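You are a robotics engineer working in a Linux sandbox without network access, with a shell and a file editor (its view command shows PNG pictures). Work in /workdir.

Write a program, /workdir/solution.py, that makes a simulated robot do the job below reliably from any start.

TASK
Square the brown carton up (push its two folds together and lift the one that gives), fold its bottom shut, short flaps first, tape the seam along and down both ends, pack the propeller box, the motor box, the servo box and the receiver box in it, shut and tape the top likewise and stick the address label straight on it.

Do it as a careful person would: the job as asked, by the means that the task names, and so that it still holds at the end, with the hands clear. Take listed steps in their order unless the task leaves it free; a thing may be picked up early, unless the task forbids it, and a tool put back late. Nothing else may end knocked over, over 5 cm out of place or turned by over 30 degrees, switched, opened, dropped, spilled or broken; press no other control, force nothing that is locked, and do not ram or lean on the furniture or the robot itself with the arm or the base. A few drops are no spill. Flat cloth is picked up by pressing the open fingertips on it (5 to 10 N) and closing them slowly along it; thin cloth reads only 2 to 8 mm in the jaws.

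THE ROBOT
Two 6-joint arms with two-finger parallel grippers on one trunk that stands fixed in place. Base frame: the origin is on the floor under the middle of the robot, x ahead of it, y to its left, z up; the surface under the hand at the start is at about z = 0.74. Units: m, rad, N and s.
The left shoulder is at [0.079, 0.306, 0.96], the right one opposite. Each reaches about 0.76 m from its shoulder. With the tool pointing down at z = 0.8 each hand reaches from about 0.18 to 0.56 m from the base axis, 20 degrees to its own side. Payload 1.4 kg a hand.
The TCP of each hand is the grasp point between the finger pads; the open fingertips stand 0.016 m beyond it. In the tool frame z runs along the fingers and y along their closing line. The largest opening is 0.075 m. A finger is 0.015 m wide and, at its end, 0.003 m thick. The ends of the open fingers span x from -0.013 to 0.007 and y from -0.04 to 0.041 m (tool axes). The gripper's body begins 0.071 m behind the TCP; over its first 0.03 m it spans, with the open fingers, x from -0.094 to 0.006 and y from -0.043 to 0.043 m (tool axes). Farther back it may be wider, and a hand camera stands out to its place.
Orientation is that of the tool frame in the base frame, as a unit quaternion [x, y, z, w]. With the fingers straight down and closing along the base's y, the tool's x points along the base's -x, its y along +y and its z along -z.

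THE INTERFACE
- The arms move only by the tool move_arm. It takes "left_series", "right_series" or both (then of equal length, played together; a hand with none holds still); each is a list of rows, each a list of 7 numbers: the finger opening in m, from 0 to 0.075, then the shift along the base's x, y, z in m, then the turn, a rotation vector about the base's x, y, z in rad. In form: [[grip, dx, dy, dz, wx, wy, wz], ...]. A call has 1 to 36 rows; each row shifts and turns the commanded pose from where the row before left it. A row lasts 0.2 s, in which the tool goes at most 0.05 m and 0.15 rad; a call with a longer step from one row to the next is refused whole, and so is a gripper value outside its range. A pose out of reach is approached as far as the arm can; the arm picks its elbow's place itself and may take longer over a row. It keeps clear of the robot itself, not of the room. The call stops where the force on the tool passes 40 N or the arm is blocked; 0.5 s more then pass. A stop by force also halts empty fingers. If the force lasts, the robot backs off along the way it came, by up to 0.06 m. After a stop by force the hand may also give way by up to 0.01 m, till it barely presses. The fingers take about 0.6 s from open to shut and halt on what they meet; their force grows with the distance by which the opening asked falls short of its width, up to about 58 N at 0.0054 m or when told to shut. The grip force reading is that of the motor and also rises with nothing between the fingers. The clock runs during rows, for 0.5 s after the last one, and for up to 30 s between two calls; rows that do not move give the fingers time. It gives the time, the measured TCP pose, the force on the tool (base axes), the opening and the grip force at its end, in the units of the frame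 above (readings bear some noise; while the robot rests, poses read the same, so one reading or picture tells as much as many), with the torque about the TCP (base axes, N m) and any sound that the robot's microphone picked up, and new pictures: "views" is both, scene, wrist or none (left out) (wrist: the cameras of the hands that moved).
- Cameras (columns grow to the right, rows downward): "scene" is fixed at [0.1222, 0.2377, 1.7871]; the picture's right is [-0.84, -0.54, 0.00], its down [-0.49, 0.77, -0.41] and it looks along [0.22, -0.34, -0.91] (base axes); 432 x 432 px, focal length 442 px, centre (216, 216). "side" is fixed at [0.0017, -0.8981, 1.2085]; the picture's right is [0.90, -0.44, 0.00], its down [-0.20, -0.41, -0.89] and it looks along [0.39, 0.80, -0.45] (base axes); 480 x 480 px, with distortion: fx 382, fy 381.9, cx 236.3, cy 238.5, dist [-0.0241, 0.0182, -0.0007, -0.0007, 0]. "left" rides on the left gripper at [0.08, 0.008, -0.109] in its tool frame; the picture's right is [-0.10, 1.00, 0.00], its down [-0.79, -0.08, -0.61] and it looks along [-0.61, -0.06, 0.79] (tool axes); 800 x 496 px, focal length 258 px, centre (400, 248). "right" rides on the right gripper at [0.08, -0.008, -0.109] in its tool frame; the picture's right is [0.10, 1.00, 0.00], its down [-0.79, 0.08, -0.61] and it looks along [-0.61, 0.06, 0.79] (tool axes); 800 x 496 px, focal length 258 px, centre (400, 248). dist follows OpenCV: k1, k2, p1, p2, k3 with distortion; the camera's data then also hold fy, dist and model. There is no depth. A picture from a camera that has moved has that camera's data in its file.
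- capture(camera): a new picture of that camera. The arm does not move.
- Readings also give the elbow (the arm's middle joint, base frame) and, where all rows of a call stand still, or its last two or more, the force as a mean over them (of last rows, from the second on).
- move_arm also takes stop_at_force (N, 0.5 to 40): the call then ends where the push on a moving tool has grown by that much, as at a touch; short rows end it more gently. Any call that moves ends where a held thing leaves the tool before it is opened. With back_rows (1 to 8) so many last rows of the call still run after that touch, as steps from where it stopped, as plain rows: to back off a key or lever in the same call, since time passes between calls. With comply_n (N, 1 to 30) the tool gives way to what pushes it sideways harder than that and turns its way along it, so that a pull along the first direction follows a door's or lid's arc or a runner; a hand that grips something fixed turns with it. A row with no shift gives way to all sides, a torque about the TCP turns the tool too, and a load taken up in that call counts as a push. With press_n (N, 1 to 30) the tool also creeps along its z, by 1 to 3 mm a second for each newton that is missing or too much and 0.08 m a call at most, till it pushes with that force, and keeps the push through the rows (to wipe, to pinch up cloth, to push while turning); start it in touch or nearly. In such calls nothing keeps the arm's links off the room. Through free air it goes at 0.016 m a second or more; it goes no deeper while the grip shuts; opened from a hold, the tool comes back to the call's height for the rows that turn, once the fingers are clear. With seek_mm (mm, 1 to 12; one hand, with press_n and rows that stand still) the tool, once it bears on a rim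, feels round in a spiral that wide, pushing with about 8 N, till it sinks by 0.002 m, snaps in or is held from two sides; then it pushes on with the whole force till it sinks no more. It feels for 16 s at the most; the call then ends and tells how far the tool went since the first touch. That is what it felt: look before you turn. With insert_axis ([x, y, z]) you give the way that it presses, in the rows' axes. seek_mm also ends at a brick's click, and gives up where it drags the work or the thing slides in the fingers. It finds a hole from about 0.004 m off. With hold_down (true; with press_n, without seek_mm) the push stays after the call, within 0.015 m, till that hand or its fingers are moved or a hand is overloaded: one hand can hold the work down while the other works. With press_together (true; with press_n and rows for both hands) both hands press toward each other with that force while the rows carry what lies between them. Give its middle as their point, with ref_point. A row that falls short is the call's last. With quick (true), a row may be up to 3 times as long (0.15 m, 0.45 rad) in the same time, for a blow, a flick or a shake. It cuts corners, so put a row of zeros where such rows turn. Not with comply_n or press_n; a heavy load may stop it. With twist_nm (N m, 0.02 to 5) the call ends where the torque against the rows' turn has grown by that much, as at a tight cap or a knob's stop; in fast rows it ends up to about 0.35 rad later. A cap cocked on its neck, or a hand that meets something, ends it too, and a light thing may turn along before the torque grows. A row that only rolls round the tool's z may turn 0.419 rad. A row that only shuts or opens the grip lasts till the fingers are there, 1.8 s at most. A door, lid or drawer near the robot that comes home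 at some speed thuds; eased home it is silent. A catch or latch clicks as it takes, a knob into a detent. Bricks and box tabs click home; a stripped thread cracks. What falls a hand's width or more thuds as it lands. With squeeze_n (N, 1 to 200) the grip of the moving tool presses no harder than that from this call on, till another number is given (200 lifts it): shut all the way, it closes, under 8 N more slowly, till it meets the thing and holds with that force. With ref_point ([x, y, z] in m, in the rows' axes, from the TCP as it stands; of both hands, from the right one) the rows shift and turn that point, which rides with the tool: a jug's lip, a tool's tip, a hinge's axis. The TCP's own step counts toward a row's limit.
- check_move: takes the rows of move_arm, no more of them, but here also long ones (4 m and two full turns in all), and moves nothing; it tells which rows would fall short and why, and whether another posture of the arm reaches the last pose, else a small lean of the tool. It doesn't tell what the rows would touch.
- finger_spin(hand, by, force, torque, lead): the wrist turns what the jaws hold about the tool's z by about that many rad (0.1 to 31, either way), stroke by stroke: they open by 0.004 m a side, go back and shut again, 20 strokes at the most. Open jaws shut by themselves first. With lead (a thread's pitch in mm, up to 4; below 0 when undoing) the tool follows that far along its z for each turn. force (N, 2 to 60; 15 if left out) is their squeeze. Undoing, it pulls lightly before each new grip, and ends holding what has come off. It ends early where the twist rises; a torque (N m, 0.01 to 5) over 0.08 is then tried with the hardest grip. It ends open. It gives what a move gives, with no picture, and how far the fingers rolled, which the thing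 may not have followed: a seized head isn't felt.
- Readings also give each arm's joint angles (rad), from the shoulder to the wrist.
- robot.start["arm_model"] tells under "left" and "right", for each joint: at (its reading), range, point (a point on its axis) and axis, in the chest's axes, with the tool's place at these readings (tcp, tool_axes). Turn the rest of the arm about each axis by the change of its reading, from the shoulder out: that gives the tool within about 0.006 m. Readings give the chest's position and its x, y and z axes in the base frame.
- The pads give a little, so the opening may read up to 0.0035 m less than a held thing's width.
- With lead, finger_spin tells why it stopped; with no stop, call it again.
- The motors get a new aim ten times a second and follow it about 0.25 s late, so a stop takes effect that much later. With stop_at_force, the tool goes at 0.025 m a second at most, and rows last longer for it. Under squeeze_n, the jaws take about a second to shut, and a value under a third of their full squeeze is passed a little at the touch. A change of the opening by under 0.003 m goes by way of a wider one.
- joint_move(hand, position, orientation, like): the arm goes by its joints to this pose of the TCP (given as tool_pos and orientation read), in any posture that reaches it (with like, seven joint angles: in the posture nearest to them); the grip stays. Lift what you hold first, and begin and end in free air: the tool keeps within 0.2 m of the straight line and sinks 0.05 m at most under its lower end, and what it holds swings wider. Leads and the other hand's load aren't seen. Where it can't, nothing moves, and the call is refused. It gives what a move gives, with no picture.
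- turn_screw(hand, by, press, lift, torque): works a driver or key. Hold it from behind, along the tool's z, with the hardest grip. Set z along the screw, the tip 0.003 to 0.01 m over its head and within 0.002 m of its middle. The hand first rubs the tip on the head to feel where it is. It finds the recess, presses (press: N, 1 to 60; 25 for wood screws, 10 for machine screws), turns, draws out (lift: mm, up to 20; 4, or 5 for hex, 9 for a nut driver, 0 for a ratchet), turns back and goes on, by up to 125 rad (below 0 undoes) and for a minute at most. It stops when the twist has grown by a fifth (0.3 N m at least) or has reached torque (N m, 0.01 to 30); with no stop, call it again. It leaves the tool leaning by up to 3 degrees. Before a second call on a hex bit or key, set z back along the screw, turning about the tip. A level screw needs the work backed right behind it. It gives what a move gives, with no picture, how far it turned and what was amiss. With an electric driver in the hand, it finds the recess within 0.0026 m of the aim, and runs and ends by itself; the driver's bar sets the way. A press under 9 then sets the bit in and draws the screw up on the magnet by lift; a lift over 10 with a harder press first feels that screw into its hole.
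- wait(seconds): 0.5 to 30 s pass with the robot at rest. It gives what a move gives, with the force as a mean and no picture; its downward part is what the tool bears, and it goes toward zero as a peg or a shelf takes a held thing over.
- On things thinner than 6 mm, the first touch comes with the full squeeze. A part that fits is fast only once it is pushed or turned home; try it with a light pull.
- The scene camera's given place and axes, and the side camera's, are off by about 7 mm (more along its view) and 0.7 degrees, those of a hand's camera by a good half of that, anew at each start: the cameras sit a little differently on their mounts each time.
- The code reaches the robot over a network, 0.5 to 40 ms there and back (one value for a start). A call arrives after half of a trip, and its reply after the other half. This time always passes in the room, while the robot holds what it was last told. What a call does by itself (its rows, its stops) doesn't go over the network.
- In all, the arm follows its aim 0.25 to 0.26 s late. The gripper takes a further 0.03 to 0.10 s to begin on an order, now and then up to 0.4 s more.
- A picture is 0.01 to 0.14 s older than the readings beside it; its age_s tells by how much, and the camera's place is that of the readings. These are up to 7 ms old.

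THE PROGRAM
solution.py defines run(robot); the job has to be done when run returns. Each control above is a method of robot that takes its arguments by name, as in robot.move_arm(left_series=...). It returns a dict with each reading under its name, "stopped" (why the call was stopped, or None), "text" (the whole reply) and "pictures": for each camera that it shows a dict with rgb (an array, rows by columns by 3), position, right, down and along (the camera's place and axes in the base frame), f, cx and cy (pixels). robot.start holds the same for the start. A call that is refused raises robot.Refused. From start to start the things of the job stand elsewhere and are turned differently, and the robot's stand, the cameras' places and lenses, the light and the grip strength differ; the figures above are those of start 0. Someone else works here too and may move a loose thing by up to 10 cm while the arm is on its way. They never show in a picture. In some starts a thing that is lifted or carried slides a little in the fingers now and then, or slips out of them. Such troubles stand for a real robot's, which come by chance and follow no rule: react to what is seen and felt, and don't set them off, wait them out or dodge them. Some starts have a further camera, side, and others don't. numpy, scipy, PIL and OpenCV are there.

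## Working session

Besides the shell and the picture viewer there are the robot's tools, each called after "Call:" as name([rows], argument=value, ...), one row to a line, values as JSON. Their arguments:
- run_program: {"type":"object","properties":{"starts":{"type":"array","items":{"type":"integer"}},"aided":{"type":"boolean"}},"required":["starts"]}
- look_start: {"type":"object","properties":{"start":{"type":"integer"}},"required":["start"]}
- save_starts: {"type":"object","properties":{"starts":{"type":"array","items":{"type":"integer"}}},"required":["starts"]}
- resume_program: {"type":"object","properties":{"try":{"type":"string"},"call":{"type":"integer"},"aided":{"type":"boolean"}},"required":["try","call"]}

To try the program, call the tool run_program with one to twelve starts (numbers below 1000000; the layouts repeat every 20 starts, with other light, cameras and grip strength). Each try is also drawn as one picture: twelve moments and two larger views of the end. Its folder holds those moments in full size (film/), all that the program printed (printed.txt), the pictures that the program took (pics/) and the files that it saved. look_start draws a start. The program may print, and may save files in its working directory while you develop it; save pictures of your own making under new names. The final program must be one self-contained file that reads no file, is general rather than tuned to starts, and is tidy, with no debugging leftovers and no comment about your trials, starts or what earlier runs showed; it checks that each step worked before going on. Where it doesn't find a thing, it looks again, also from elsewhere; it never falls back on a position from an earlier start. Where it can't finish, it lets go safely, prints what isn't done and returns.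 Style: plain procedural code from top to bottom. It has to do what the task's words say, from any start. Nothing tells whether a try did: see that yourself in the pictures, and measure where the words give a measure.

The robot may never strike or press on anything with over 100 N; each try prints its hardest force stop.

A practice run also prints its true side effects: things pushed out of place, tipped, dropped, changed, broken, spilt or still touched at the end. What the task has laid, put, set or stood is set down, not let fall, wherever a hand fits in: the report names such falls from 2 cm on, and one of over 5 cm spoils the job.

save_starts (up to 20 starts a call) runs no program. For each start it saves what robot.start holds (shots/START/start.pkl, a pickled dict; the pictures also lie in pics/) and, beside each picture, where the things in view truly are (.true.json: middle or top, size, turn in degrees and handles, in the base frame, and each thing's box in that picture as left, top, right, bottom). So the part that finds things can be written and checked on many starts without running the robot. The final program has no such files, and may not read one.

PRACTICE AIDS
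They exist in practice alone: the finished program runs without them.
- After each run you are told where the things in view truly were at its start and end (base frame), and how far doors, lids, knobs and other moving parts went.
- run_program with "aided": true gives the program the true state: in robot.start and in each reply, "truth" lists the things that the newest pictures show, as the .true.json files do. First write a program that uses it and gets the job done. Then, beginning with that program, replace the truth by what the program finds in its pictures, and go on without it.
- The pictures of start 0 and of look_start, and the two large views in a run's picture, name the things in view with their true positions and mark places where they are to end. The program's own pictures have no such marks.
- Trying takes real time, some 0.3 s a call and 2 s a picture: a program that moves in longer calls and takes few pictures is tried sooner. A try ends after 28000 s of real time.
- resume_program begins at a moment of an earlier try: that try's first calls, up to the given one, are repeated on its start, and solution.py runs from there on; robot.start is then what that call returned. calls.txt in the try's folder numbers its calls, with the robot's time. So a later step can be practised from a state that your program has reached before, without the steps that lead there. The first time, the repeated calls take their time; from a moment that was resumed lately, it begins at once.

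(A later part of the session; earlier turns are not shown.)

```bash
cd /workdir/dev; ./G 075_start114 0 14 | cut -c1-240; ./G 075_start114 | cut -c1-250 | head -20; cat survey.py
```

```text
#1 t=1 <module><_run_code 
== MARK 0 find the things: call 1 t=1 wall 1 cpu 1
#2 t=2 travel<survey L e=-3,-1,0 a=2 F=2,1,1 g=75.0 
#3 t=4 travel<survey R e=-5,1,-3 a=2 F=0,-1,-2 g=74.8 
#5 t=11 travel<survey L e=-2,4,-1 a=2 F=-4,2,-0 g=75.0 
#7 t=13 travel<survey L e=-3,-3,0 a=3 F=-2,5,-0 g=75.0 
#9 t=17 travel<survey L e=3,-0,5 a=2 F=0,1,2 g=75.0 
#11 t=20 travel<survey L e=-3,1,-4 a=1 F=-2,2,0 g=75.0  STOP row 6 (left hand): the arm was blocked
Trouble: stopped in row 6 (left hand): the arm was blocked; the commanded pose is now the measured one
  > TROUBLE stopped in row 6 (left hand): the arm was blocked; the commanded pose is now the measured one @ play<travel<survey<look_round<attempt
  > show trouble LW=2
#14 t=21 withdraw<back_off L e=-1,2,-3 a=1 F=-1,2,-2 g=75.0 
1== MARK 0 find the things: call 1 t=1 wall 1 cpu 1
#11 t=20 travel<survey L e=-3,1,-4 a=1 F=-2,2,0 g=75.0  STOP row 6 (left hand): the arm was blocked
11Trouble: stopped in row 6 (left hand): the arm was blocked; the commanded pose is now the measured one
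11  > TROUBLE stopped in row 6 (left hand): the arm was blocked; the commanded pose is now the measured one @ play<travel<survey<look_round<attempt
13  > show trouble LW=2
62  > survey [ 0.358 -0.282 -0.091] [ 0.11   1.021 10.862  9.694  2.984  2.319  3.03   6.974  0.607  1.852  0.843  1.499  0.485  3.866  0.409  1.961] 0.0
62Trouble: the pictures of the flat carton do not agree
62  > TROUBLE the pictures of the flat carton do not agree @ survey<look_round<attempt
64  > show trouble mid 0.362 -0.288 0.007 yaw -95 tilt 0 LW=2
112  > survey [ 0.359 -0.281 -0.096] [ 0.142  1.346 11.387  8.971  4.701  3.291  3.521  1.794  1.686  1.695  1.074  1.368  1.321  1.4    0.865] 0.0001
112Trouble: the pictures of the flat carton do not agree
112  > TROUBLE the pictures of the flat carton do not agree @ survey<look_round<attempt
114  > show trouble mid 0.362 -0.288 0.007 yaw -95 tilt 0 LW=2
126  > show end mid 0.362 -0.288 0.007 yaw -95 tilt 0 LW=2
from fit import *
from plan import *

TIPS = np.array([[0.005, -0.039, 0.015], [0.005, 0.039, 0.015]])


def look(camera, hide_loads=True):
    """A new picture with its corrected camera pose and a mask of the robot."""
    return seen(camera, S["robot"].capture(camera=camera)["pictures"][camera], hide_loads)


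def seen(camera, picture, hide_loads=True):
    view = view_of(picture)
    view["camera"] = camera
    view["T"] = measured(camera) @ S["mount"][camera] if camera in HANDS else S["mount"][camera]
    view["grey"] = S["grey"][camera] if camera in S["grey"] else table_grey(view)
    others = [p for h in HANDS if h != camera for p in arm_parts(h, measured(h), gap(h))]
    loads = [apply(measured(h), cuboid(b[:3] - b[3], b[:3] + b[3])) for h in HANDS for b in S["load"][h]]
    view["hidden"] = paint(view, others + loads * hide_loads + [BEAM, POST], 16 if camera in HANDS else 5)
    if camera in HANDS:
        view["read"] = as_read(camera)
        view["hidden"] |= paint(view, [apply(measured(camera), p) for p in hand_parts(camera, gap(camera))[:6]], 14)
    return view


def flat_faces():
    """The upper layer of the flat carton. Its middle is the origin, y points to the left fold, x to the top flaps."""
    left, slot = (LONG + WIDE) / 2 + 0.0016, (LONG - WIDE) / 2

    def quad(y0, y1, x0, x1):
        return [[x, y, np.interp(y, [slot, left], [0.0135, 0.007])] for x, y in ((x0, y0), (x0, y1), (x1, y1), (x1, y0))]

    faces = [quad(slot, left, -0.047, 0.047), quad(-left, slot, -HIGH / 2, HIGH / 2)]
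    for s in (-1, 1):
        faces += [quad(slot + 0.0033, left - 0.0037, s * 0.047, s * 0.1358), quad(0.0037 - left, slot - 0.0033, s * HIGH / 2, s * 0.1358)]
    return np.array(faces)


def find_flat(view):
    place = match([view], "brown", flat_faces(), np.array([0.4, -0.1, 0]), 0.4, np.radians(np.arange(-45, 46, 3)))[0]
    return fit_outline(lambda x: (apply(frame(*x), flat_faces()), [view["T"]]), place, [0.02, 0.02, 0.1], [view], (6, 4, 3, 2), "brown")[0]


def viewpoints(hand, K, count):
    """Poses, as unlike as may be, from which the hand's camera sees the flat carton at K."""
    chance, distance, pool = np.random.default_rng(0), gauge(hand), []
    for _ in range(2500):
        d = chance.uniform([-0.25, -0.33, 0.19], [0.15, 0.33, 0.42])
        R = aim(-d, Y) @ rot(Z, chance.uniform(0, 360)) @ rot(X, chance.uniform(-30, 0)) @ rot(Y, chance.uniform(-25, 25))
        q, room = joints(hand, pose(K[:3, 3] + d, R) @ inv(S["mount"][hand]))
        if np.linalg.norm(d) < 0.45 and room > 0.12 and distance(*balls(hand, q, OPEN)).min() > MARGIN:
            pool.append(q)
    pool, home, chosen = np.array(pool), joints(hand, parking(hand))[0], []
    for _ in range(count):
        spread = np.min([np.linalg.norm((pool - q) * [2, 2, 2, 1, 1.3, 0.5], axis=1) for q in chosen or [home]], 0)
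        chosen.append(pool[spread.argmax() if chosen else spread.argmin()])
    order = [home]
    while chosen:
        order.append(chosen.pop(np.argmin([np.abs(q - order[-1]).max() for q in chosen])))
    return [links(hand, q)[-1] for q in order[1:]]


def sight(view, place):
    """The camera's pose relative to the flat carton, with its covariance, or None if the outline does not fit."""
    faces = flat_faces()
    T = inv(frame(*match([view], "brown", faces, place, 0.13, place[2] + np.radians(np.arange(-15, 16, 3)))[0])) @ view["T"]
    wide = view["camera"] in HANDS
    x, C, tally = fit_outline(lambda x: (faces, [T @ nudge(x)]), np.zeros(6), [0.03] * 3 + [0.1 if wide else 0.03] * 3, [view],
                              (24, 18, 12, 8, 5, 3, 3, 2) if wide else (4, 3, 2, 2), "brown")
    if tally[0, 1] > max(30, 0.6 * tally[0, 0]):
        return view["camera"], view.get("read"), T @ nudge(x), C


def fingertips(hand, views):
    """Where the corners of the open fingertips show in the hand's camera, or None."""
    red = np.percentile([v["rgb"][..., 0] for v in views], 75, axis=0).astype(np.float32)
    tips = []
    for u, v in project(views[0], TIPS, S["mount"][hand]):
        x0, y0 = int(u) - 28, int(v) - 32
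        patch = cv2.resize(red[y0:y0 + 64, x0:x0 + 56], None, fx=4, fy=4, interpolation=cv2.INTER_CUBIC)
        dark, light = np.percentile(patch[-40:], 15), np.median(patch[:40])
        if light < 1.8 * dark:
            return None
        labels = cv2.connectedComponents((patch < 0.45 * dark + 0.55 * light).astype(np.uint8))[1]
        ys, xs = np.nonzero(labels == np.bincount(labels[-1][labels[-1] > 0]).argmax())
        if ys.min() < 8:
            return None
        tips.append([x0 + (xs[ys < ys.min() + 8].mean() + 0.5) / 4 - 0.5, y0 + ys.min() / 4 - 0.5])
    return views[0], np.array(tips)


def calibrate(sightings, tips, place, mounts):
    """Fit the arms' errors, the cameras' mounts and the carton's place to the sightings."""
    cameras = (*HANDS, "scene")
    spread = np.r_[[0.1, 0.1, 0.3], [0.015, 0.015, 0.02, 0.045, 0.03, 0.05, 0.005, 0.005, 0.005] * 2,
                   ([0.004] * 3 + [0.007] * 3) * 2, [0.008] * 3 + [0.012] * 3]
    slack = np.diag([0.0012] * 3 + [0.005] * 3) ** 2
    whiten = [np.linalg.inv(np.linalg.cholesky(C + slack * (c in HANDS))) for c, _, _, C in sightings]
    middle = {h: pose([0.33, BASE[h][1] / 2, 0.87], aim(-Z, -X)) for h in HANDS}

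    def split(y):
        x = y * spread
        error = {h: np.r_[e[:6], e[6:] + (middle[h] - truly(h, middle[h], e))[:3, 3] + e[6:]] for h, e in zip(HANDS, x[3:21].reshape(2, 9))}
        return place + x[:3], error, {c: mounts[c] @ nudge(n) for c, n in zip(cameras, x[21:].reshape(3, 6))}

    def misses(y):
        at, error, mount = split(y)
        out = []
        for (c, read, T, _), W in zip(sightings, whiten):
            D = inv(frame(*at) @ T) @ (truly(c, read, error[c]) @ mount[c] if c in HANDS else mount[c])
            out.append(W @ np.r_[D[:3, 3], rotvec(D[:3, :3])])
        out += [(project(t[0], TIPS, mount[h]) - t[1]).ravel() / 1.2 for h, t in tips.items() if t]
        return np.concatenate(out + [y])

    y = np.zeros(len(spread))
    for step in range(4):
        r = misses(y)
        if step < 2:
            J = np.column_stack([(misses(y + 1e-3 * e) - r) / 1e-3 for e in np.eye(len(y))])
        misfit = np.sqrt((r[:6 * len(sightings)].reshape(-1, 6) ** 2).mean(1))
        weight = np.ones(len(r))
        weight[:6 * len(sightings)] = np.repeat(1 / np.sqrt(1 + (step > 0) * (misfit / 2) ** 4), 6)
        y -= np.linalg.lstsq(J * weight[:, None], r * weight, rcond=None)[0]
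    at, S["error"], mount = split(y)
    S["mount"].update(mount)
    return at, misfit


def find_leaflet(views, place):
    """Note where the leaflet leans behind the carton. If it is not made out, the room where it may stand stays barred."""
    def sheet(length):
        return np.array([[[0, -0.211, 0], [0, 0.211, 0], [0, 0.211, length], [0, -0.211, length]]]) @ rot(Y, 30).T + 0.003 * Z

    behind = place_of(frame(*place) @ pose(0.28 * X))
    for some, length, span in ((views[:1], 0.301, 0.14), (views, 0.05, 0.08)):
        near = match(some, "white", sheet(length), behind, span, behind[2] + np.radians(np.arange(-30, 31, 3)))[0]
        at, share, _ = fit_shape(views, "white", lambda x: apply(frame(*x), sheet(0.301)), near, [0.03, 0.03, 0.1])
        DBG[0]("leaflet", place_of(inv(frame(*place)) @ frame(*at)), np.degrees(at[2]), share)
        if share > 0.45:
            S["world"]["leaflet"] = [block(frame(*at) @ pose(0 * X, rot(Y, 30)), (-0.005, -0.215, 0), (0.2, 0.215, 0.305))]
            return


def survey():
    """Look at the flat carton from many sides to learn how the arms and cameras truly stand. Gives the carton's place and the views."""
    mounts = dict(S["mount"])
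    S["world"]["unseen"] = [block(np.eye(4), (0, -2, TABLE), (2, 2, TABLE + 0.085))]
    for hand in HANDS:
        travel(hand, parking(hand), OPEN)
    scene = look("scene")
    S["grey"]["scene"] = scene["grey"]
    guess = place = find_flat(scene)
    sightings, tips, views = [s for s in [sight(scene, place)] if s], {}, [scene]
    S["world"]["leaflet"] = [block(frame(*place) @ pose(0.22 * X, rot(Y, 20)), (0, -0.35, 0), (0.3, 0.35, 0.36))]
    for hand in HANDS:
        own = []
        for T in viewpoints(hand, frame(*place), 8):
            travel(hand, T)
            own.append(look(hand))
            found = sight(own[-1], place)
            if found:
                sightings.append(found)
                place = calibrate(sightings, tips, guess, mounts)[0]
        S["grey"][hand] = np.median([v["grey"] for v in own], 0)
        tips[hand] = fingertips(hand, own)
        views += own
        park(hand)
    place, misfit = calibrate(sightings, tips, guess, mounts)
    good = [s[0] for s, m in zip(sightings, misfit) if m < 3]
    moved = np.linalg.norm((find_flat(dict(look("scene"), T=scene["T"])) - guess) * (1, 1, 0.2))
    DBG[0]("survey", place, misfit, moved)
    if min(good.count(hand) for hand in HANDS) < 4 or moved > 0.006:
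        S["error"], S["mount"] = {h: np.zeros(9) for h in HANDS}, mounts
        raise Trouble("the pictures of the flat carton do not agree")
    for view in views:
        c = view["camera"]
        view["T"] = truly(c, view["read"], S["error"][c]) @ S["mount"][c] if c in HANDS else S["mount"][c]
    find_leaflet(views, place)
    return place, views
```

```bash
cd /workdir/dev; wc -l *.py | tail -40; df -h /workdir | tail -1; ls ../runs | tail -14
```

```text
    26 t_hyp.py
    13 t_lab.py
    18 t_lay.py
    14 t_leaf.py
    14 t_leaf2.py
    16 t_leaf3.py
    14 t_log.py
    22 t_long.py
    28 t_map.py
    13 t_pack.py
    13 t_piv.py
    24 t_pose.py
    29 t_pose2.py
    21 t_pose3.py
    14 t_pose4.py
    20 t_prop.py
    13 t_roll.py
    13 t_roll2.py
    19 t_see.py
    23 t_short.py
    18 t_short2.py
     9 t_st.py
    15 t_sv.py
    17 t_sv2.py
    24 t_tab.py
    23 t_tape.py
    11 t_tint.py
    14 t_top.py
    27 t_tum.py
    21 t_tum2.py
    11 t_vp.py
    35 t_work.py
     7 t_x.py
    12 t_y.py
    11 t_y2.py
    12 t_z.py
   160 tape.py
    39 tt.py
    82 wrap.py
  3991 total
/dev/vda        252G   11G   71G  14% /
074_start110
074_start111
075_start112
075_start113
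075_start114
075_start115
075_start116
075_start117
075_start118
075_start119
075_start120
075_start124
075_start131
075_start138
```

```bash
cd /workdir/dev; cat core.py motion.py
```

```text
import numpy as np
import cv2
from scipy.spatial.transform import Rotation

TABLE = 0.74
OPEN = 0.075
HANDS = ("left", "right")
X, Y, Z = np.eye(3)
DEGREE = np.pi / 180
S = {}
DBG = [lambda *a: 0]


def unit(v):
    v = np.asarray(v, float)
    return v / np.linalg.norm(v)


def turn(vec):
    return cv2.Rodrigues(np.asarray(vec, float))[0]


def rot(axis, degrees):
    return turn(unit(axis) * np.radians(degrees))


def rotvec(R):
    return Rotation.from_matrix(R).as_rotvec()


def pose(p, R=np.eye(3)):
    T = np.eye(4)
    T[:3, :3] = R
    T[:3, 3] = p
    return T


def inv(T):
    return pose(-T[:3, :3].T @ T[:3, 3], T[:3, :3].T)


def apply(T, points):
    return np.asarray(points, float) @ T[:3, :3].T + T[:3, 3]


def shifted(T, d):
    return pose(T[:3, 3] + d, T[:3, :3])


def frame(x, y, yaw, z=TABLE):
    return pose([x, y, z], turn(yaw * Z))


def place_of(T):
    return np.array([T[0, 3], T[1, 3], np.arctan2(-T[0, 1], T[1, 1])])


def aim(z, x):
    """Tool axes with the fingers along z and the camera side toward x."""
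    z = unit(z)
    y = unit(np.cross(z, x))
    return np.column_stack([np.cross(y, z), y, z])


def blend(A, B, s):
    return pose(A[:3, 3] + s * (B[:3, 3] - A[:3, 3]), turn(s * rotvec(B[:3, :3] @ A[:3, :3].T)) @ A[:3, :3])


def apart(A, B):
    return np.linalg.norm(B[:3, 3] - A[:3, 3]), np.linalg.norm(rotvec(B[:3, :3] @ A[:3, :3].T))


BASE = {"left": np.array([0.06, 0.3, 0.96]), "right": np.array([0.06, -0.3, 0.96])}
WRIST = np.array([-0.0445, 0.0, -0.1665])
UPPER, FORE, KINK, NECK = 0.264, 0.2523, 0.2403, 0.074
LIMITS = np.array([[-2.5, 2.5], [-1.536, 2.059], [0.035, 3.054], [-1.536, 1.536], [-1.45, 1.45], [-2.059, 2.059]])


def joints(hand, T):
    """Joint angles for a tool pose, and how far (rad) they stay from their ends; below 0 it is out of reach."""
    w = apply(T, WRIST) - BASE[hand]
    yaw = np.arctan2(w[1], w[0])
    R = turn(-yaw * Z) @ T[:3, :3]
    side = np.arcsin(np.clip(R[1, 2], -1, 1))
    pitch = np.arctan2(R[0, 2], R[2, 2])
    if pitch < -0.5:
        pitch += 2 * np.pi
    local = (turn(pitch * Y) @ turn(-side * X)).T @ R
    roll = np.arctan2(local[1, 0], local[0, 0])
    r = np.hypot(w[0], w[1]) - 0.02 - NECK * np.sin(pitch)
    h = w[2] - NECK * np.cos(pitch)
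    c = (r * r + h * h - UPPER ** 2 - FORE ** 2) / (2 * UPPER * FORE)
    bend = np.arccos(np.clip(c, -1, 1))
    shoulder = np.arctan2(r, h) - np.arctan2(FORE * np.sin(bend), UPPER + FORE * np.cos(bend))
    q = np.array([yaw, shoulder, bend + KINK, pitch - shoulder - bend - KINK, side, roll])
    room = min((q - LIMITS[:, 0]).min(), (LIMITS[:, 1] - q).min(), (0.97 - c) * 2)
    return q, room


def links(hand, q):
    """Shoulder, elbow, the two wrist points and the tool pose for these joint angles."""
    Rz = turn(q[0] * Z)
    shoulder = BASE[hand] + Rz @ (0.02 * X)
    elbow = shoulder + Rz @ turn(q[1] * Y) @ (UPPER * Z)
    first = elbow + Rz @ turn((q[1] + q[2] - KINK) * Y) @ (FORE * Z)
    R = Rz @ turn((q[1] + q[2] + q[3]) * Y)
    second = first + R @ (NECK * Z)
    R = R @ turn(-q[4] * X) @ turn(q[5] * Z)
    return shoulder, elbow, first, second, pose(second - R @ WRIST, R)


def jacobian(hand, q):
    """How the TCP's place and turn change with each joint."""
    T = links(hand, q)[-1]
    near = [links(hand, q + 1e-5 * e)[-1] for e in np.eye(6)]
    return np.column_stack([np.r_[N[:3, 3] - T[:3, 3], rotvec(N[:3, :3] @ T[:3, :3].T)] / 1e-5 for N in near])
from cam import *

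NO_LOAD = np.zeros((0, 4))
TIP = np.array([-0.0025, 0, 0.016])


class Trouble(Exception):
    """A step did not work."""


def require(condition, complaint):
    if not condition:
        raise Trouble(complaint)


def as_read(hand, reading=None):
    r = reading or S["reading"]
    return pose(r[hand + "_tool_pos"], Rotation.from_quat(r[hand + "_orientation"]).as_matrix())


def truly(hand, T, error):
    """Where the tool is when it reads T. error holds six joint offsets and a shift."""
    return shifted(links(hand, joints(hand, T)[0] + error[:6])[-1], error[6:])


def to_read(hand, T):
    """What the tool reads when it is at T, or as near as the joints' ends allow."""
    error = S["error"][hand]
    return links(hand, np.clip(joints(hand, shifted(T, -error[6:]))[0] - error[:6], *(LIMITS + (0.015, -0.015)).T))[-1]


def measured(hand):
    return truly(hand, as_read(hand), S["error"][hand])


def force(hand):
    return np.array(S["reading"][hand + "_force"])


def gap(hand):
    return S["reading"][hand + "_finger_gap"]


def aimed(hand):
    return truly(hand, S["sent"][hand], S["error"][hand])


def begin(robot):
    S.update(robot=robot, reading=robot.start, error={h: np.zeros(9) for h in HANDS}, grey={}, world={}, things={}, held={}, guesses=[], heard="")
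    S.update(packed=[], strips=[], missed=set(), tries=0)
    S["load"] = {h: NO_LOAD for h in HANDS}
    S["sent"] = {h: as_read(h) for h in HANDS}
    S["grip"] = {h: min(OPEN, gap(h)) for h in HANDS}
    S["mount"] = {h: inv(as_read(h)) @ view_of(robot.start["pictures"][h])["T"] for h in HANDS}
    S["mount"].update({c: view_of(p)["T"] for c, p in robot.start["pictures"].items() if c not in HANDS})


def line(A, B, speed=0.2, spin=0.62):
    """The poses, one a row, that lead from A to B."""
    d, a = apart(A, B)
    n = max(1, int(np.ceil(max(d / (0.2 * speed), a / (0.2 * spin)) - 1e-6)))
    return [blend(A, B, (i + 1) / n) for i in range(n)]


def route(hand, stops, speed=0.2, spin=0.62):
    rows, last = [], aimed(hand)
    for T in stops:
        rows += line(last, T, speed, spin)
        last = T
    return rows


def play(paths, grips=None, **options):
    """Play one pose a row for each hand in paths."""
    n = max(len(p) for p in paths.values())
    paths = {h: list(p) + [p[-1]] * (n - len(p)) for h, p in paths.items()}
    grips = {h: np.broadcast_to((grips or {}).get(h, S["grip"][h]), n) for h in paths}
    for h, path in paths.items():
        require(min(joints(h, T)[1] for T in path) > -0.08, f"the {h} hand cannot reach that far")
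    for i in range(0, n, 36):
        series = {}
        for h, path in paths.items():
            rows, last = [], S["sent"][h]
            for T, g in zip(path[i:i + 36], grips[h][i:]):
                T = to_read(h, T)
                d, a = apart(last, T)
                T = blend(last, T, min(1, 0.0499 / (d + 1e-9), 0.1499 / (a + 1e-9)))
                rows.append([float(v) for v in (g, *(T[:3, 3] - last[:3, 3]), *rotvec(T[:3, :3] @ last[:3, :3].T))])
                last = T
            series[h + "_series"] = rows
            S["sent"][h], S["grip"][h] = last, rows[-1][0]
        S["reading"] = r = S["robot"].move_arm(**series, **options)
        S["heard"] += str(r.get("heard"))
        if r["stopped"] or "short by" in r["text"]:
            for h in paths:
                S["sent"][h] = as_read(h)
            raise Trouble(r["stopped"] or "an arm fell short")


def go(hand, *stops, grip=None, speed=0.2, spin=0.62, **options):
    play({hand: route(hand, stops, speed, spin)}, None if grip is None else {hand: grip}, **options)


def go_both(left, right, grips=None, speed=0.2, spin=0.62, **options):
    """Take both hands through their lists of poses, in step."""
    paths, last = {h: [] for h in HANDS}, {h: aimed(h) for h in HANDS}
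    for pair in zip(left, right):
        n = max(len(line(last[h], T, speed, spin)) for h, T in zip(HANDS, pair))
        for h, T in zip(HANDS, pair):
            paths[h] += [blend(last[h], T, (i + 1) / n) for i in range(n)]
            last[h] = T
    play(paths, grips, **options)


def pause(seconds):
    S["reading"] = S["robot"].wait(seconds=seconds)


def settle(goals, within=0.002, tries=3):
    """Correct what the soft joints leave short of these poses. Gives each hand's lead, the shift that its aim needs."""
    for k in range(tries):
        paths = {}
        for h, T in goals.items():
            now, A = measured(h), aimed(h)
            d, a = apart(now, T)
            if np.linalg.norm(force(h)) > 15:
                continue
            if a > 0.035 and k == 0:
                paths[h] = line(A, pose(A[:3, 3] + T[:3, 3] - now[:3, 3], T[:3, :3] @ now[:3, :3].T @ A[:3, :3]))
            elif d > within:
                paths[h] = line(A, shifted(A, 0.85 * (T[:3, 3] - now[:3, 3])))
        if paths:
            play(paths)
    return {h: aimed(h)[:3, 3] - T[:3, 3] for h, T in goals.items()}


def tip(point, R):
    """The tool pose that has the fingertips' middle at this point."""
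    return pose(point - R @ TIP, R)


def fingertip(T):
    return apply(T, TIP)


STIFF = np.array([250, 250, 200, 12, 14, 9])


def bearing(hand, T, push, point=TIP):
    """The aim that makes the soft arm stand at T while that point of the tool pushes with this force."""
    q = joints(hand, T)[0]
    return links(hand, q + jacobian(hand, q).T @ np.r_[push, np.cross(T[:3, :3] @ point, push)] / STIFF)[-1]
```

```bash
cd /workdir/dev; cat survey.py; ./G 075_start114 | cut -c1-220 | head -70
```

```text
from fit import *
from plan import *

TIPS = np.array([[0.005, -0.039, 0.015], [0.005, 0.039, 0.015]])


def look(camera, hide_loads=True):
    """A new picture with its corrected camera pose and a mask of the robot."""
    return seen(camera, S["robot"].capture(camera=camera)["pictures"][camera], hide_loads)


def seen(camera, picture, hide_loads=True):
    view = view_of(picture)
    view["camera"] = camera
    view["T"] = measured(camera) @ S["mount"][camera] if camera in HANDS else S["mount"][camera]
    view["grey"] = S["grey"][camera] if camera in S["grey"] else table_grey(view)
    others = [p for h in HANDS if h != camera for p in arm_parts(h, measured(h), gap(h))]
    loads = [apply(measured(h), cuboid(b[:3] - b[3], b[:3] + b[3])) for h in HANDS for b in S["load"][h]]
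    view["hidden"] = paint(view, others + loads * hide_loads + [BEAM, POST], 16 if camera in HANDS else 5)
    if camera in HANDS:
        view["read"] = as_read(camera)
        view["hidden"] |= paint(view, [apply(measured(camera), p) for p in hand_parts(camera, gap(camera))[:6]], 14)
    return view


def flat_faces():
    """The upper layer of the flat carton. Its middle is the origin, y points to the left fold, x to the top flaps."""
    left, slot = (LONG + WIDE) / 2 + 0.0016, (LONG - WIDE) / 2

    def quad(y0, y1, x0, x1):
        return [[x, y, np.interp(y, [slot, left], [0.0135, 0.007])] for x, y in ((x0, y0), (x0, y1), (x1, y1), (x1, y0))]

    faces = [quad(slot, left, -0.047, 0.047), quad(-left, slot, -HIGH / 2, HIGH / 2)]
    for s in (-1, 1):
        faces += [quad(slot + 0.0033, left - 0.0037, s * 0.047, s * 0.1358), quad(0.0037 - left, slot - 0.0033, s * HIGH / 2, s * 0.1358)]
    return np.array(faces)


def find_flat(view):
    place = match([view], "brown", flat_faces(), np.array([0.4, -0.1, 0]), 0.4, np.radians(np.arange(-45, 46, 3)))[0]
    return fit_outline(lambda x: (apply(frame(*x), flat_faces()), [view["T"]]), place, [0.02, 0.02, 0.1], [view], (6, 4, 3, 2), "brown")[0]


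def viewpoints(hand, K, count):
    """Poses, as unlike as may be, from which the hand's camera sees the flat carton at K."""
    chance, distance, pool = np.random.default_rng(0), gauge(hand), []
    for _ in range(2500):
        d = chance.uniform([-0.25, -0.33, 0.19], [0.15, 0.33, 0.42])
        R = aim(-d, Y) @ rot(Z, chance.uniform(0, 360)) @ rot(X, chance.uniform(-30, 0)) @ rot(Y, chance.uniform(-25, 25))
        q, room = joints(hand, pose(K[:3, 3] + d, R) @ inv(S["mount"][hand]))
        if np.linalg.norm(d) < 0.45 and room > 0.12 and distance(*balls(hand, q, OPEN)).min() > MARGIN:
            pool.append(q)
    pool, home, chosen = np.array(pool), joints(hand, parking(hand))[0], []
    for _ in range(count):
        spread = np.min([np.linalg.norm((pool - q) * [2, 2, 2, 1, 1.3, 0.5], axis=1) for q in chosen or [home]], 0)
        chosen.append(pool[spread.argmax() if chosen else spread.argmin()])
    order = [home]
    while chosen:
        order.append(chosen.pop(np.argmin([np.abs(q - order[-1]).max() for q in chosen])))
    return [links(hand, q)[-1] for q in order[1:]]


def sight(view, place):
    """The camera's pose relative to the flat carton, with its covariance, or None if the outline does not fit."""
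    faces = flat_faces()
    T = inv(frame(*match([view], "brown", faces, place, 0.13, place[2] + np.radians(np.arange(-15, 16, 3)))[0])) @ view["T"]
    wide = view["camera"] in HANDS
    x, C, tally = fit_outline(lambda x: (faces, [T @ nudge(x)]), np.zeros(6), [0.03] * 3 + [0.1 if wide else 0.03] * 3, [view],
                              (24, 18, 12, 8, 5, 3, 3, 2) if wide else (4, 3, 2, 2), "brown")
    if tally[0, 1] > max(30, 0.6 * tally[0, 0]):
        return view["camera"], view.get("read"), T @ nudge(x), C


def fingertips(hand, views):
    """Where the corners of the open fingertips show in the hand's camera, or None."""
    red = np.percentile([v["rgb"][..., 0] for v in views], 75, axis=0).astype(np.float32)
    tips = []
    for u, v in project(views[0], TIPS, S["mount"][hand]):
        x0, y0 = int(u) - 28, int(v) - 32
        patch = cv2.resize(red[y0:y0 + 64, x0:x0 + 56], None, fx=4, fy=4, interpolation=cv2.INTER_CUBIC)
        dark, light = np.percentile(patch[-40:], 15), np.median(patch[:40])
        if light < 1.8 * dark:
            return None
        labels = cv2.connectedComponents((patch < 0.45 * dark + 0.55 * light).astype(np.uint8))[1]
        ys, xs = np.nonzero(labels == np.bincount(labels[-1][labels[-1] > 0]).argmax())
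        if ys.min() < 8:
            return None
        tips.append([x0 + (xs[ys < ys.min() + 8].mean() + 0.5) / 4 - 0.5, y0 + ys.min() / 4 - 0.5])
    return views[0], np.array(tips)


def calibrate(sightings, tips, place, mounts):
    """Fit the arms' errors, the cameras' mounts and the carton's place to the sightings."""
    cameras = (*HANDS, "scene")
    spread = np.r_[[0.1, 0.1, 0.3], [0.015, 0.015, 0.02, 0.045, 0.03, 0.05, 0.005, 0.005, 0.005] * 2,
                   ([0.004] * 3 + [0.007] * 3) * 2, [0.008] * 3 + [0.012] * 3]
    slack = np.diag([0.0012] * 3 + [0.005] * 3) ** 2
    whiten = [np.linalg.inv(np.linalg.cholesky(C + slack * (c in HANDS))) for c, _, _, C in sightings]
    middle = {h: pose([0.33, BASE[h][1] / 2, 0.87], aim(-Z, -X)) for h in HANDS}

    def split(y):
        x = y * spread
        error = {h: np.r_[e[:6], e[6:] + (middle[h] - truly(h, middle[h], e))[:3, 3] + e[6:]] for h, e in zip(HANDS, x[3:21].reshape(2, 9))}
        return place + x[:3], error, {c: mounts[c] @ nudge(n) for c, n in zip(cameras, x[21:].reshape(3, 6))}

    def misses(y):
        at, error, mount = split(y)
        out = []
        for (c, read, T, _), W in zip(sightings, whiten):
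            D = inv(frame(*at) @ T) @ (truly(c, read, error[c]) @ mount[c] if c in HANDS else mount[c])
            out.append(W @ np.r_[D[:3, 3], rotvec(D[:3, :3])])
        out += [(project(t[0], TIPS, mount[h]) - t[1]).ravel() / 1.2 for h, t in tips.items() if t]
        return np.concatenate(out + [y])

    y = np.zeros(len(spread))
    for step in range(4):
        r = misses(y)
        if step < 2:
            J = np.column_stack([(misses(y + 1e-3 * e) - r) / 1e-3 for e in np.eye(len(y))])
        misfit = np.sqrt((r[:6 * len(sightings)].reshape(-1, 6) ** 2).mean(1))
        weight = np.ones(len(r))
        weight[:6 * len(sightings)] = np.repeat(1 / np.sqrt(1 + (step > 0) * (misfit / 2) ** 4), 6)
        y -= np.linalg.lstsq(J * weight[:, None], r * weight, rcond=None)[0]
    at, S["error"], mount = split(y)
    S["mount"].update(mount)
    return at, misfit


def find_leaflet(views, place):
    """Note where the leaflet leans behind the carton. If it is not made out, the room where it may stand stays barred."""
    def sheet(length):
        return np.array([[[0, -0.211, 0], [0, 0.211, 0], [0, 0.211, length], [0, -0.211, length]]]) @ rot(Y, 30).T + 0.003 * Z

    behind = place_of(frame(*place) @ pose(0.28 * X))
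    for some, length, span in ((views[:1], 0.301, 0.14), (views, 0.05, 0.08)):
        near = match(some, "white", sheet(length), behind, span, behind[2] + np.radians(np.arange(-30, 31, 3)))[0]
        at, share, _ = fit_shape(views, "white", lambda x: apply(frame(*x), sheet(0.301)), near, [0.03, 0.03, 0.1])
        DBG[0]("leaflet", place_of(inv(frame(*place)) @ frame(*at)), np.degrees(at[2]), share)
        if share > 0.45:
            S["world"]["leaflet"] = [block(frame(*at) @ pose(0 * X, rot(Y, 30)), (-0.005, -0.215, 0), (0.2, 0.215, 0.305))]
            return


def survey():
    """Look at the flat carton from many sides to learn how the arms and cameras truly stand. Gives the carton's place and the views."""
    mounts = dict(S["mount"])
    S["world"]["unseen"] = [block(np.eye(4), (0, -2, TABLE), (2, 2, TABLE + 0.085))]
    for hand in HANDS:
        travel(hand, parking(hand), OPEN)
    scene = look("scene")
    S["grey"]["scene"] = scene["grey"]
    guess = place = find_flat(scene)
    sightings, tips, views = [s for s in [sight(scene, place)] if s], {}, [scene]
    S["world"]["leaflet"] = [block(frame(*place) @ pose(0.22 * X, rot(Y, 20)), (0, -0.35, 0), (0.3, 0.35, 0.36))]
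    for hand in HANDS:
        own = []
        for T in viewpoints(hand, frame(*place), 8):
            travel(hand, T)
            own.append(look(hand))
            found = sight(own[-1], place)
            if found:
                sightings.append(found)
                place = calibrate(sightings, tips, guess, mounts)[0]
        S["grey"][hand] = np.median([v["grey"] for v in own], 0)
        tips[hand] = fingertips(hand, own)
        views += own
        park(hand)
    place, misfit = calibrate(sightings, tips, guess, mounts)
    good = [s[0] for s, m in zip(sightings, misfit) if m < 3]
    moved = np.linalg.norm((find_flat(dict(look("scene"), T=scene["T"])) - guess) * (1, 1, 0.2))
    DBG[0]("survey", place, misfit, moved)
    if min(good.count(hand) for hand in HANDS) < 4 or moved > 0.006:
        S["error"], S["mount"] = {h: np.zeros(9) for h in HANDS}, mounts
        raise Trouble("the pictures of the flat carton do not agree")
    for view in views:
        c = view["camera"]
        view["T"] = truly(c, view["read"], S["error"][c]) @ S["mount"][c] if c in HANDS else S["mount"][c]
    find_leaflet(views, place)
    return place, views
1== MARK 0 find the things: call 1 t=1 wall 1 cpu 1
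#11 t=20 travel<survey L e=-3,1,-4 a=1 F=-2,2,0 g=75.0  STOP row 6 (left hand): the arm was blocked
11Trouble: stopped in row 6 (left hand): the arm was blocked; the commanded pose is now the measured one
11  > TROUBLE stopped in row 6 (left hand): the arm was blocked; the commanded pose is now the measured one @ play<travel<survey<look_round<attempt
13  > show trouble LW=2
62  > survey [ 0.358 -0.282 -0.091] [ 0.11   1.021 10.862  9.694  2.984  2.319  3.03   6.974  0.607  1.852  0.843  1.499  0.485  3.866  0.409  1.961] 0.0
62Trouble: the pictures of the flat carton do not agree
62  > TROUBLE the pictures of the flat carton do not agree @ survey<look_round<attempt
64  > show trouble mid 0.362 -0.288 0.007 yaw -95 tilt 0 LW=2
112  > survey [ 0.359 -0.281 -0.096] [ 0.142  1.346 11.387  8.971  4.701  3.291  3.521  1.794  1.686  1.695  1.074  1.368  1.321  1.4    0.865] 0.0001
112Trouble: the pictures of the flat carton do not agree
112  > TROUBLE the pictures of the flat carton do not agree @ survey<look_round<attempt
114  > show trouble mid 0.362 -0.288 0.007 yaw -95 tilt 0 LW=2
126  > show end mid 0.362 -0.288 0.007 yaw -95 tilt 0 LW=2
```

```bash
cd /workdir/dev; cat main.py
```

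```text
from label import *


def patch(place, half_x, half_y):
    return block(frame(*place), (-half_x, -half_y, 0), (half_x, half_y, 0.1))


def along(place, y):
    return place_of(frame(*place) @ pose(y * Y))


def plan_work():
    """Choose where the flat carton is opened, where it then lies, where it is stood up and where it is worked on."""
    (x, y, yaw), first = S["carton"][:3], S["first"]
    opened = np.array([x, y, yaw])
    if carton_faces(S["carton"])[..., 0].min() < 0.175:
        opened[[0, 2]] = max(x, 0.355), np.clip(yaw, -8 * DEGREE, 3 * DEGREE)
    work = np.array([np.interp(first[0], [0.31, 0.33, 0.44, 0.54], [0.373, 0.39, 0.39, 0.49]), np.clip(first[1], -0.155, -0.125), 32 * DEGREE])
    S["places"] = dict(opened=opened, lying=along(opened, WIDE / 2 - np.clip(y + 0.22, 0.05, 0.17)), work=work,
                       stood=work + (0, 0, -29 * DEGREE), tipped=work + (0, -0.025, -24 * DEGREE))


def keep_free(opening):
    """Note the room that the carton and the hands need, with or without what opening it takes."""
    at = S["places"]
    S["zones"] = [patch(at["work"], 0.09, END + 0.01)]
    if not upright():
        S["zones"] += [patch(at["tipped"], 0.136, END), patch((at["tipped"] + at["work"]) / 2, 0.11, END), patch(along(at["tipped"], 0.15), 0.06, 0.03)]
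    if opening:
        S["zones"] += [patch(place, 0.136, END) for place in (at["lying"], (at["lying"] + at["stood"]) / 2)] + [patch(at["stood"], 0.1, END)]
        S["zones"] += [patch(at["opened"], 0.136, 0.195)] * int(needs_drag())
        for flat in (frame(*S["carton"][:3]), frame(*at["opened"])):
            S["zones"] += [block(flat, (-0.02, 0.2, 0), (0.04, 0.24, 0.1)), block(flat, (-0.01, -0.265, 0), (0.09, -0.2, 0.1))]


def needs_drag():
    return shear() > 80 and carton_faces(S["carton"])[..., 0].min() < 0.175


def upright():
    return not lying() and S["carton"][8] > 0.8


def make_room(opening):
    """Move the loose things out of the room kept for the carton, and from where the carton would shut the right hand out."""
    keep_free(opening)
    for name in ("gun", *BOXES):
        if name not in S["packed"]:
            T, size = where(name)
            clear = clearance(zones_for(name))(apply(T, footprint(name, size))).min()
            DBG[0]("room", name, clear)
            if clear < 0.006 or (opening and name in BOXES and T[1, 3] < -0.08 and not ready_holds(name, T, size, True)):
                move(name, False)


def look_round():
    place, views = survey()
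    S["first"] = place
    K = frame(*place)
    S["carton"] = np.r_[place, 88 * DEGREE, np.zeros(8), 1]
    expect()
    for names, near in ((["gun"], (0.05, -0.32, 0)), (["propeller box"], (0.19, 0, 0)), (["motor box", "servo box", "receiver box", "label"], (0.02, 0.34, 0))):
        views += find(names, apply(K, near))
    del S["world"]["unseen"]
    S["edges"] = table_edges(views)
    plan_work()


def square_up():
    if shear() > 80:
        plan_work()
    if needs_drag():
        make_room(True)
        drag(S["places"]["opened"])
    if shear() > 30:
        make_room(True)
        S["tries"] += 1
        open_up(np.clip(-apply(inv(bed()), frame(*S["places"]["lying"])[:3, 3])[1], 0, 0.17), (0.007, 0.0085, 0.01)[S["tries"] % 3])
    if 6 < shear() <= 30:
        bend_again()
    require(abs(shear()) < 9, "the carton does not stay square")


def off_spot():
    off = S["carton"][:3] - S["places"]["work"]
    return np.hypot(*off[:2]) > 0.035 or abs(off[2]) > 9 * DEGREE


def to_work_spot():
    """Bring the standing carton to where both hands get at it."""
    if off_spot():
        make_room(False)
        if np.abs(flaps()[2:]).max() < 25:
            set_square(S["places"]["work"])
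        else:
            clamp_and_carry(S["places"]["work"], False)
        require(not off_spot(), "the carton is not where it is worked on")


def stand_up():
    if lying():
        clamp_and_carry(S["places"]["stood"], True)
    require(not lying(), "the carton does not stand")
    to_work_spot()


def short_flaps():
    if flaps()[2:].min() < 35:
        to_work_spot()
        fold_short(*(((100, 135), (60, 80)) if upright() else ((150, 150), (88, 88))))
    require(flaps()[2:].min() > 35, "a short flap still stands up")


def long_flaps():
    if flaps()[:2].min() < 35:
        to_work_spot()
        fold_long(upright())
    require(flaps()[:2].min() > 35 and flaps()[2:].min() > 60, "the long flaps do not lie over the short ones")


def tape():
    if not sealed():
        to_work_spot()
        make_room(False)
        tape_seam()
        require(sealed(), "no whole strip covers the seam and both ends")
    S["strips"] = []


def turn_over():
    make_room(False)
    if not lying() and not upright():
        clamp_and_carry(S["places"]["tipped"], True)
    if lying():
        clamp_and_carry(S["places"]["work"] + (0.012, 0, 0), True)
    require(upright(), "the carton does not stand on its bottom")


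def pack_boxes():
    for name in BOXES:
        if name not in S["packed"]:
            to_work_spot()
            keep_free(False)
            pack(name)


def withdraw(hand):
    """Let go of what is only pinched, and draw the hand back and up from whatever it touches."""
    T = measured(hand)
    go(hand, T, speed=0.08)
    if not holding(hand) and not len(S["load"][hand]):
        go(hand, T, T, T, grip=min(OPEN, gap(hand) + 0.015))
    for away in (unit(1.5 * Z - T[:3, 2]), Z, unit(Z + X), X):
        if joints(hand, shifted(T, 0.06 * away))[1] > -0.02:
            go(hand, shifted(T, 0.06 * away), speed=0.06)
            break
    if np.any(np.greater(apart(as_read(hand), S["sent"][hand]), (0.012, 0.08))):
        S["sent"][hand] = as_read(hand)


def rest(hand):
    """Park the hand and give it that pose outright, since a stop leaves its aim in doubt."""
    park(hand)
    T = to_read(hand, parking(hand))
    S["reading"] = S["robot"].joint_move(hand=hand, position=T[:3, 3].tolist(), orientation=Rotation.from_matrix(T[:3, :3]).as_quat().tolist(),
                                         like=list(S["reading"][hand + "_joint angles"]))
    S["sent"][hand] = T


def back_off():
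    """Get both hands clear of whatever they touch."""
    for action in (withdraw, park, rest):
        for hand in HANDS:
            try:
                action(hand)
            except (Trouble, S["robot"].Refused) as trouble:
                print(f"While backing off: {trouble}")


def attempt(step, tries):
    """Try a step till it has worked, looking at the carton anew after each failure."""
    for k in range(tries):
        try:
            if k and "places" in S:
                see_carton()
                let_go()
            step()
            return True
        except (Trouble, S["robot"].Refused) as trouble:
            print(f"Trouble: {trouble}")
            DBG[0]("trouble")
            back_off()
    return False


def let_go():
    for hand in HANDS:
        if holding(hand):
            put_away(hand)
    park(*HANDS)


STEPS = (("find the things", look_round, 3), ("square the carton up", square_up, 5), ("stand it up", stand_up, 3),
         ("fold the bottom's short flaps", short_flaps, 3), ("fold the bottom's long flaps", long_flaps, 3), ("tape the bottom", tape, 5),
         ("turn the carton over", turn_over, 3), ("pack the boxes", pack_boxes, 8), ("fold the top's short flaps", short_flaps, 3),
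         ("fold the top's long flaps", long_flaps, 3), ("tape the top", tape, 5), ("stick the label on", stick_label, 3))


def run(robot):
    begin(robot)
    furnish()
    for k, (_, step, tries) in enumerate(STEPS):
        if not attempt(step, tries):
            print("Not done:", ", ".join(what for what, _, _ in STEPS[k:]))
            break
    attempt(let_go, 2)
    attempt(return_label, 2)
```

```bash
cd /workdir/dev; ./G 075_start114 1 30 | cut -c1-200; ls ../runs/075_start114 | head -80; sed -n 1,40p ../runs/075_start114/calls.txt | cut -c1-200
```

```text
#1 t=1 <module><_run_code 
== MARK 0 find the things: call 1 t=1 wall 1 cpu 1
#2 t=2 travel<survey L e=-3,-1,0 a=2 F=2,1,1 g=75.0 
#3 t=4 travel<survey R e=-5,1,-3 a=2 F=0,-1,-2 g=74.8 
#5 t=11 travel<survey L e=-2,4,-1 a=2 F=-4,2,-0 g=75.0 
#7 t=13 travel<survey L e=-3,-3,0 a=3 F=-2,5,-0 g=75.0 
#9 t=17 travel<survey L e=3,-0,5 a=2 F=0,1,2 g=75.0 
#11 t=20 travel<survey L e=-3,1,-4 a=1 F=-2,2,0 g=75.0  STOP row 6 (left hand): the arm was blocked
Trouble: stopped in row 6 (left hand): the arm was blocked; the commanded pose is now the measured one
  > TROUBLE stopped in row 6 (left hand): the arm was blocked; the commanded pose is now the measured one @ play<travel<survey<look_round<attempt
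  > show trouble LW=2
#14 t=21 withdraw<back_off L e=-1,2,-3 a=1 F=-1,2,-2 g=75.0 
#15 t=22 withdraw<back_off L e=-0,1,-1 a=1 F=-2,2,-0 g=75.0 
#16 t=24 withdraw<back_off L e=-0,-1,-1 a=1 F=-0,-1,-1 g=75.0 
#17 t=24 withdraw<back_off R e=-5,1,-2 a=1 F=2,-1,1 g=74.8 
#18 t=25 withdraw<back_off R e=-5,1,-2 a=1 F=3,-1,1 g=74.8 
#19 t=27 withdraw<back_off R e=-1,-1,-2 a=1 F=-1,1,-1 g=74.8 
#20 t=30 travel<park L e=2,-1,-2 a=3 F=0,1,0 g=75.0 
#21 t=31 travel<park R e=-10,4,-2 a=2 F=2,-2,1 g=74.8 
#22 t=32 rest<back_off L e=1,1,-1 a=1 F=-2,-1,-2 g=75.0 
#23 t=33 rest<back_off R e=-2,-1,0 a=1 F=-2,2,-2 g=74.8 
#24 t=34 travel<survey L e=1,1,-0 a=1 F=-0,-1,-1 g=75.0 
#25 t=34 travel<survey R e=-1,-1,0 a=0 F=0,0,0 g=74.8 
#27 t=41 travel<survey L e=-1,7,-1 a=2 F=-4,1,-1 g=75.0 
#29 t=44 travel<survey L e=1,-0,-6 a=2 F=-2,0,0 g=75.0 
calls.txt
film
film.png
log.pkl
log.txt
p000_left.png
p000_right.png
p000_scene.png
p000_side.png
p004_scene.png
p006_left.png
p008_left.png
p010_left.png
p012_scene.png
p013_side.png
p026_scene.png
p028_left.png
p030_left.png
p032_left.png
p034_left.png
p036_left.png
p038_left.png
p040_left.png
p042_left.png
p045_right.png
p047_right.png
p049_right.png
p051_right.png
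p054_right.png
p056_right.png
p058_right.png
p060_right.png
p062_scene.png
p063_scene.png
p064_side.png
p077_scene.png
p079_left.png
p081_left.png
p083_left.png
p085_left.png
p087_left.png
p089_left.png
p091_left.png
p093_left.png
p096_right.png
p098_right.png
p100_right.png
p102_right.png
p104_right.png
p106_right.png
p108_right.png
p110_right.png
p112_scene.png
p113_scene.png
p114_side.png
p125_scene.png
p126_side.png
pics
printed.txt
solution.py
1 1.3 s wait
2 2.3 s move_arm
3 3.8 s move_arm
4 3.8 s capture
5 10.7 s move_arm
6 10.7 s capture
7 13.4 s move_arm
8 13.4 s capture
9 17.3 s move_arm
10 17.3 s capture
11 20.0 s move_arm
12 20.0 s capture
13 20.1 s capture
14 20.9 s move_arm
15 22.0 s move_arm
16 23.5 s move_arm
17 24.2 s move_arm
18 25.4 s move_arm
19 26.9 s move_arm
20 30.5 s move_arm
21 31.4 s move_arm
22 32.1 s joint_move
23 32.9 s joint_move
24 33.6 s move_arm
25 34.3 s move_arm
26 34.3 s capture
27 41.2 s move_arm
28 41.2 s capture
29 43.9 s move_arm
30 43.9 s capture
31 46.8 s move_arm
32 46.8 s capture
33 49.5 s move_arm
34 49.5 s capture
35 55.6 s move_arm
36 55.6 s capture
37 58.9 s move_arm
38 58.9 s capture
39 61.5 s move_arm
40 61.5 s capture
```

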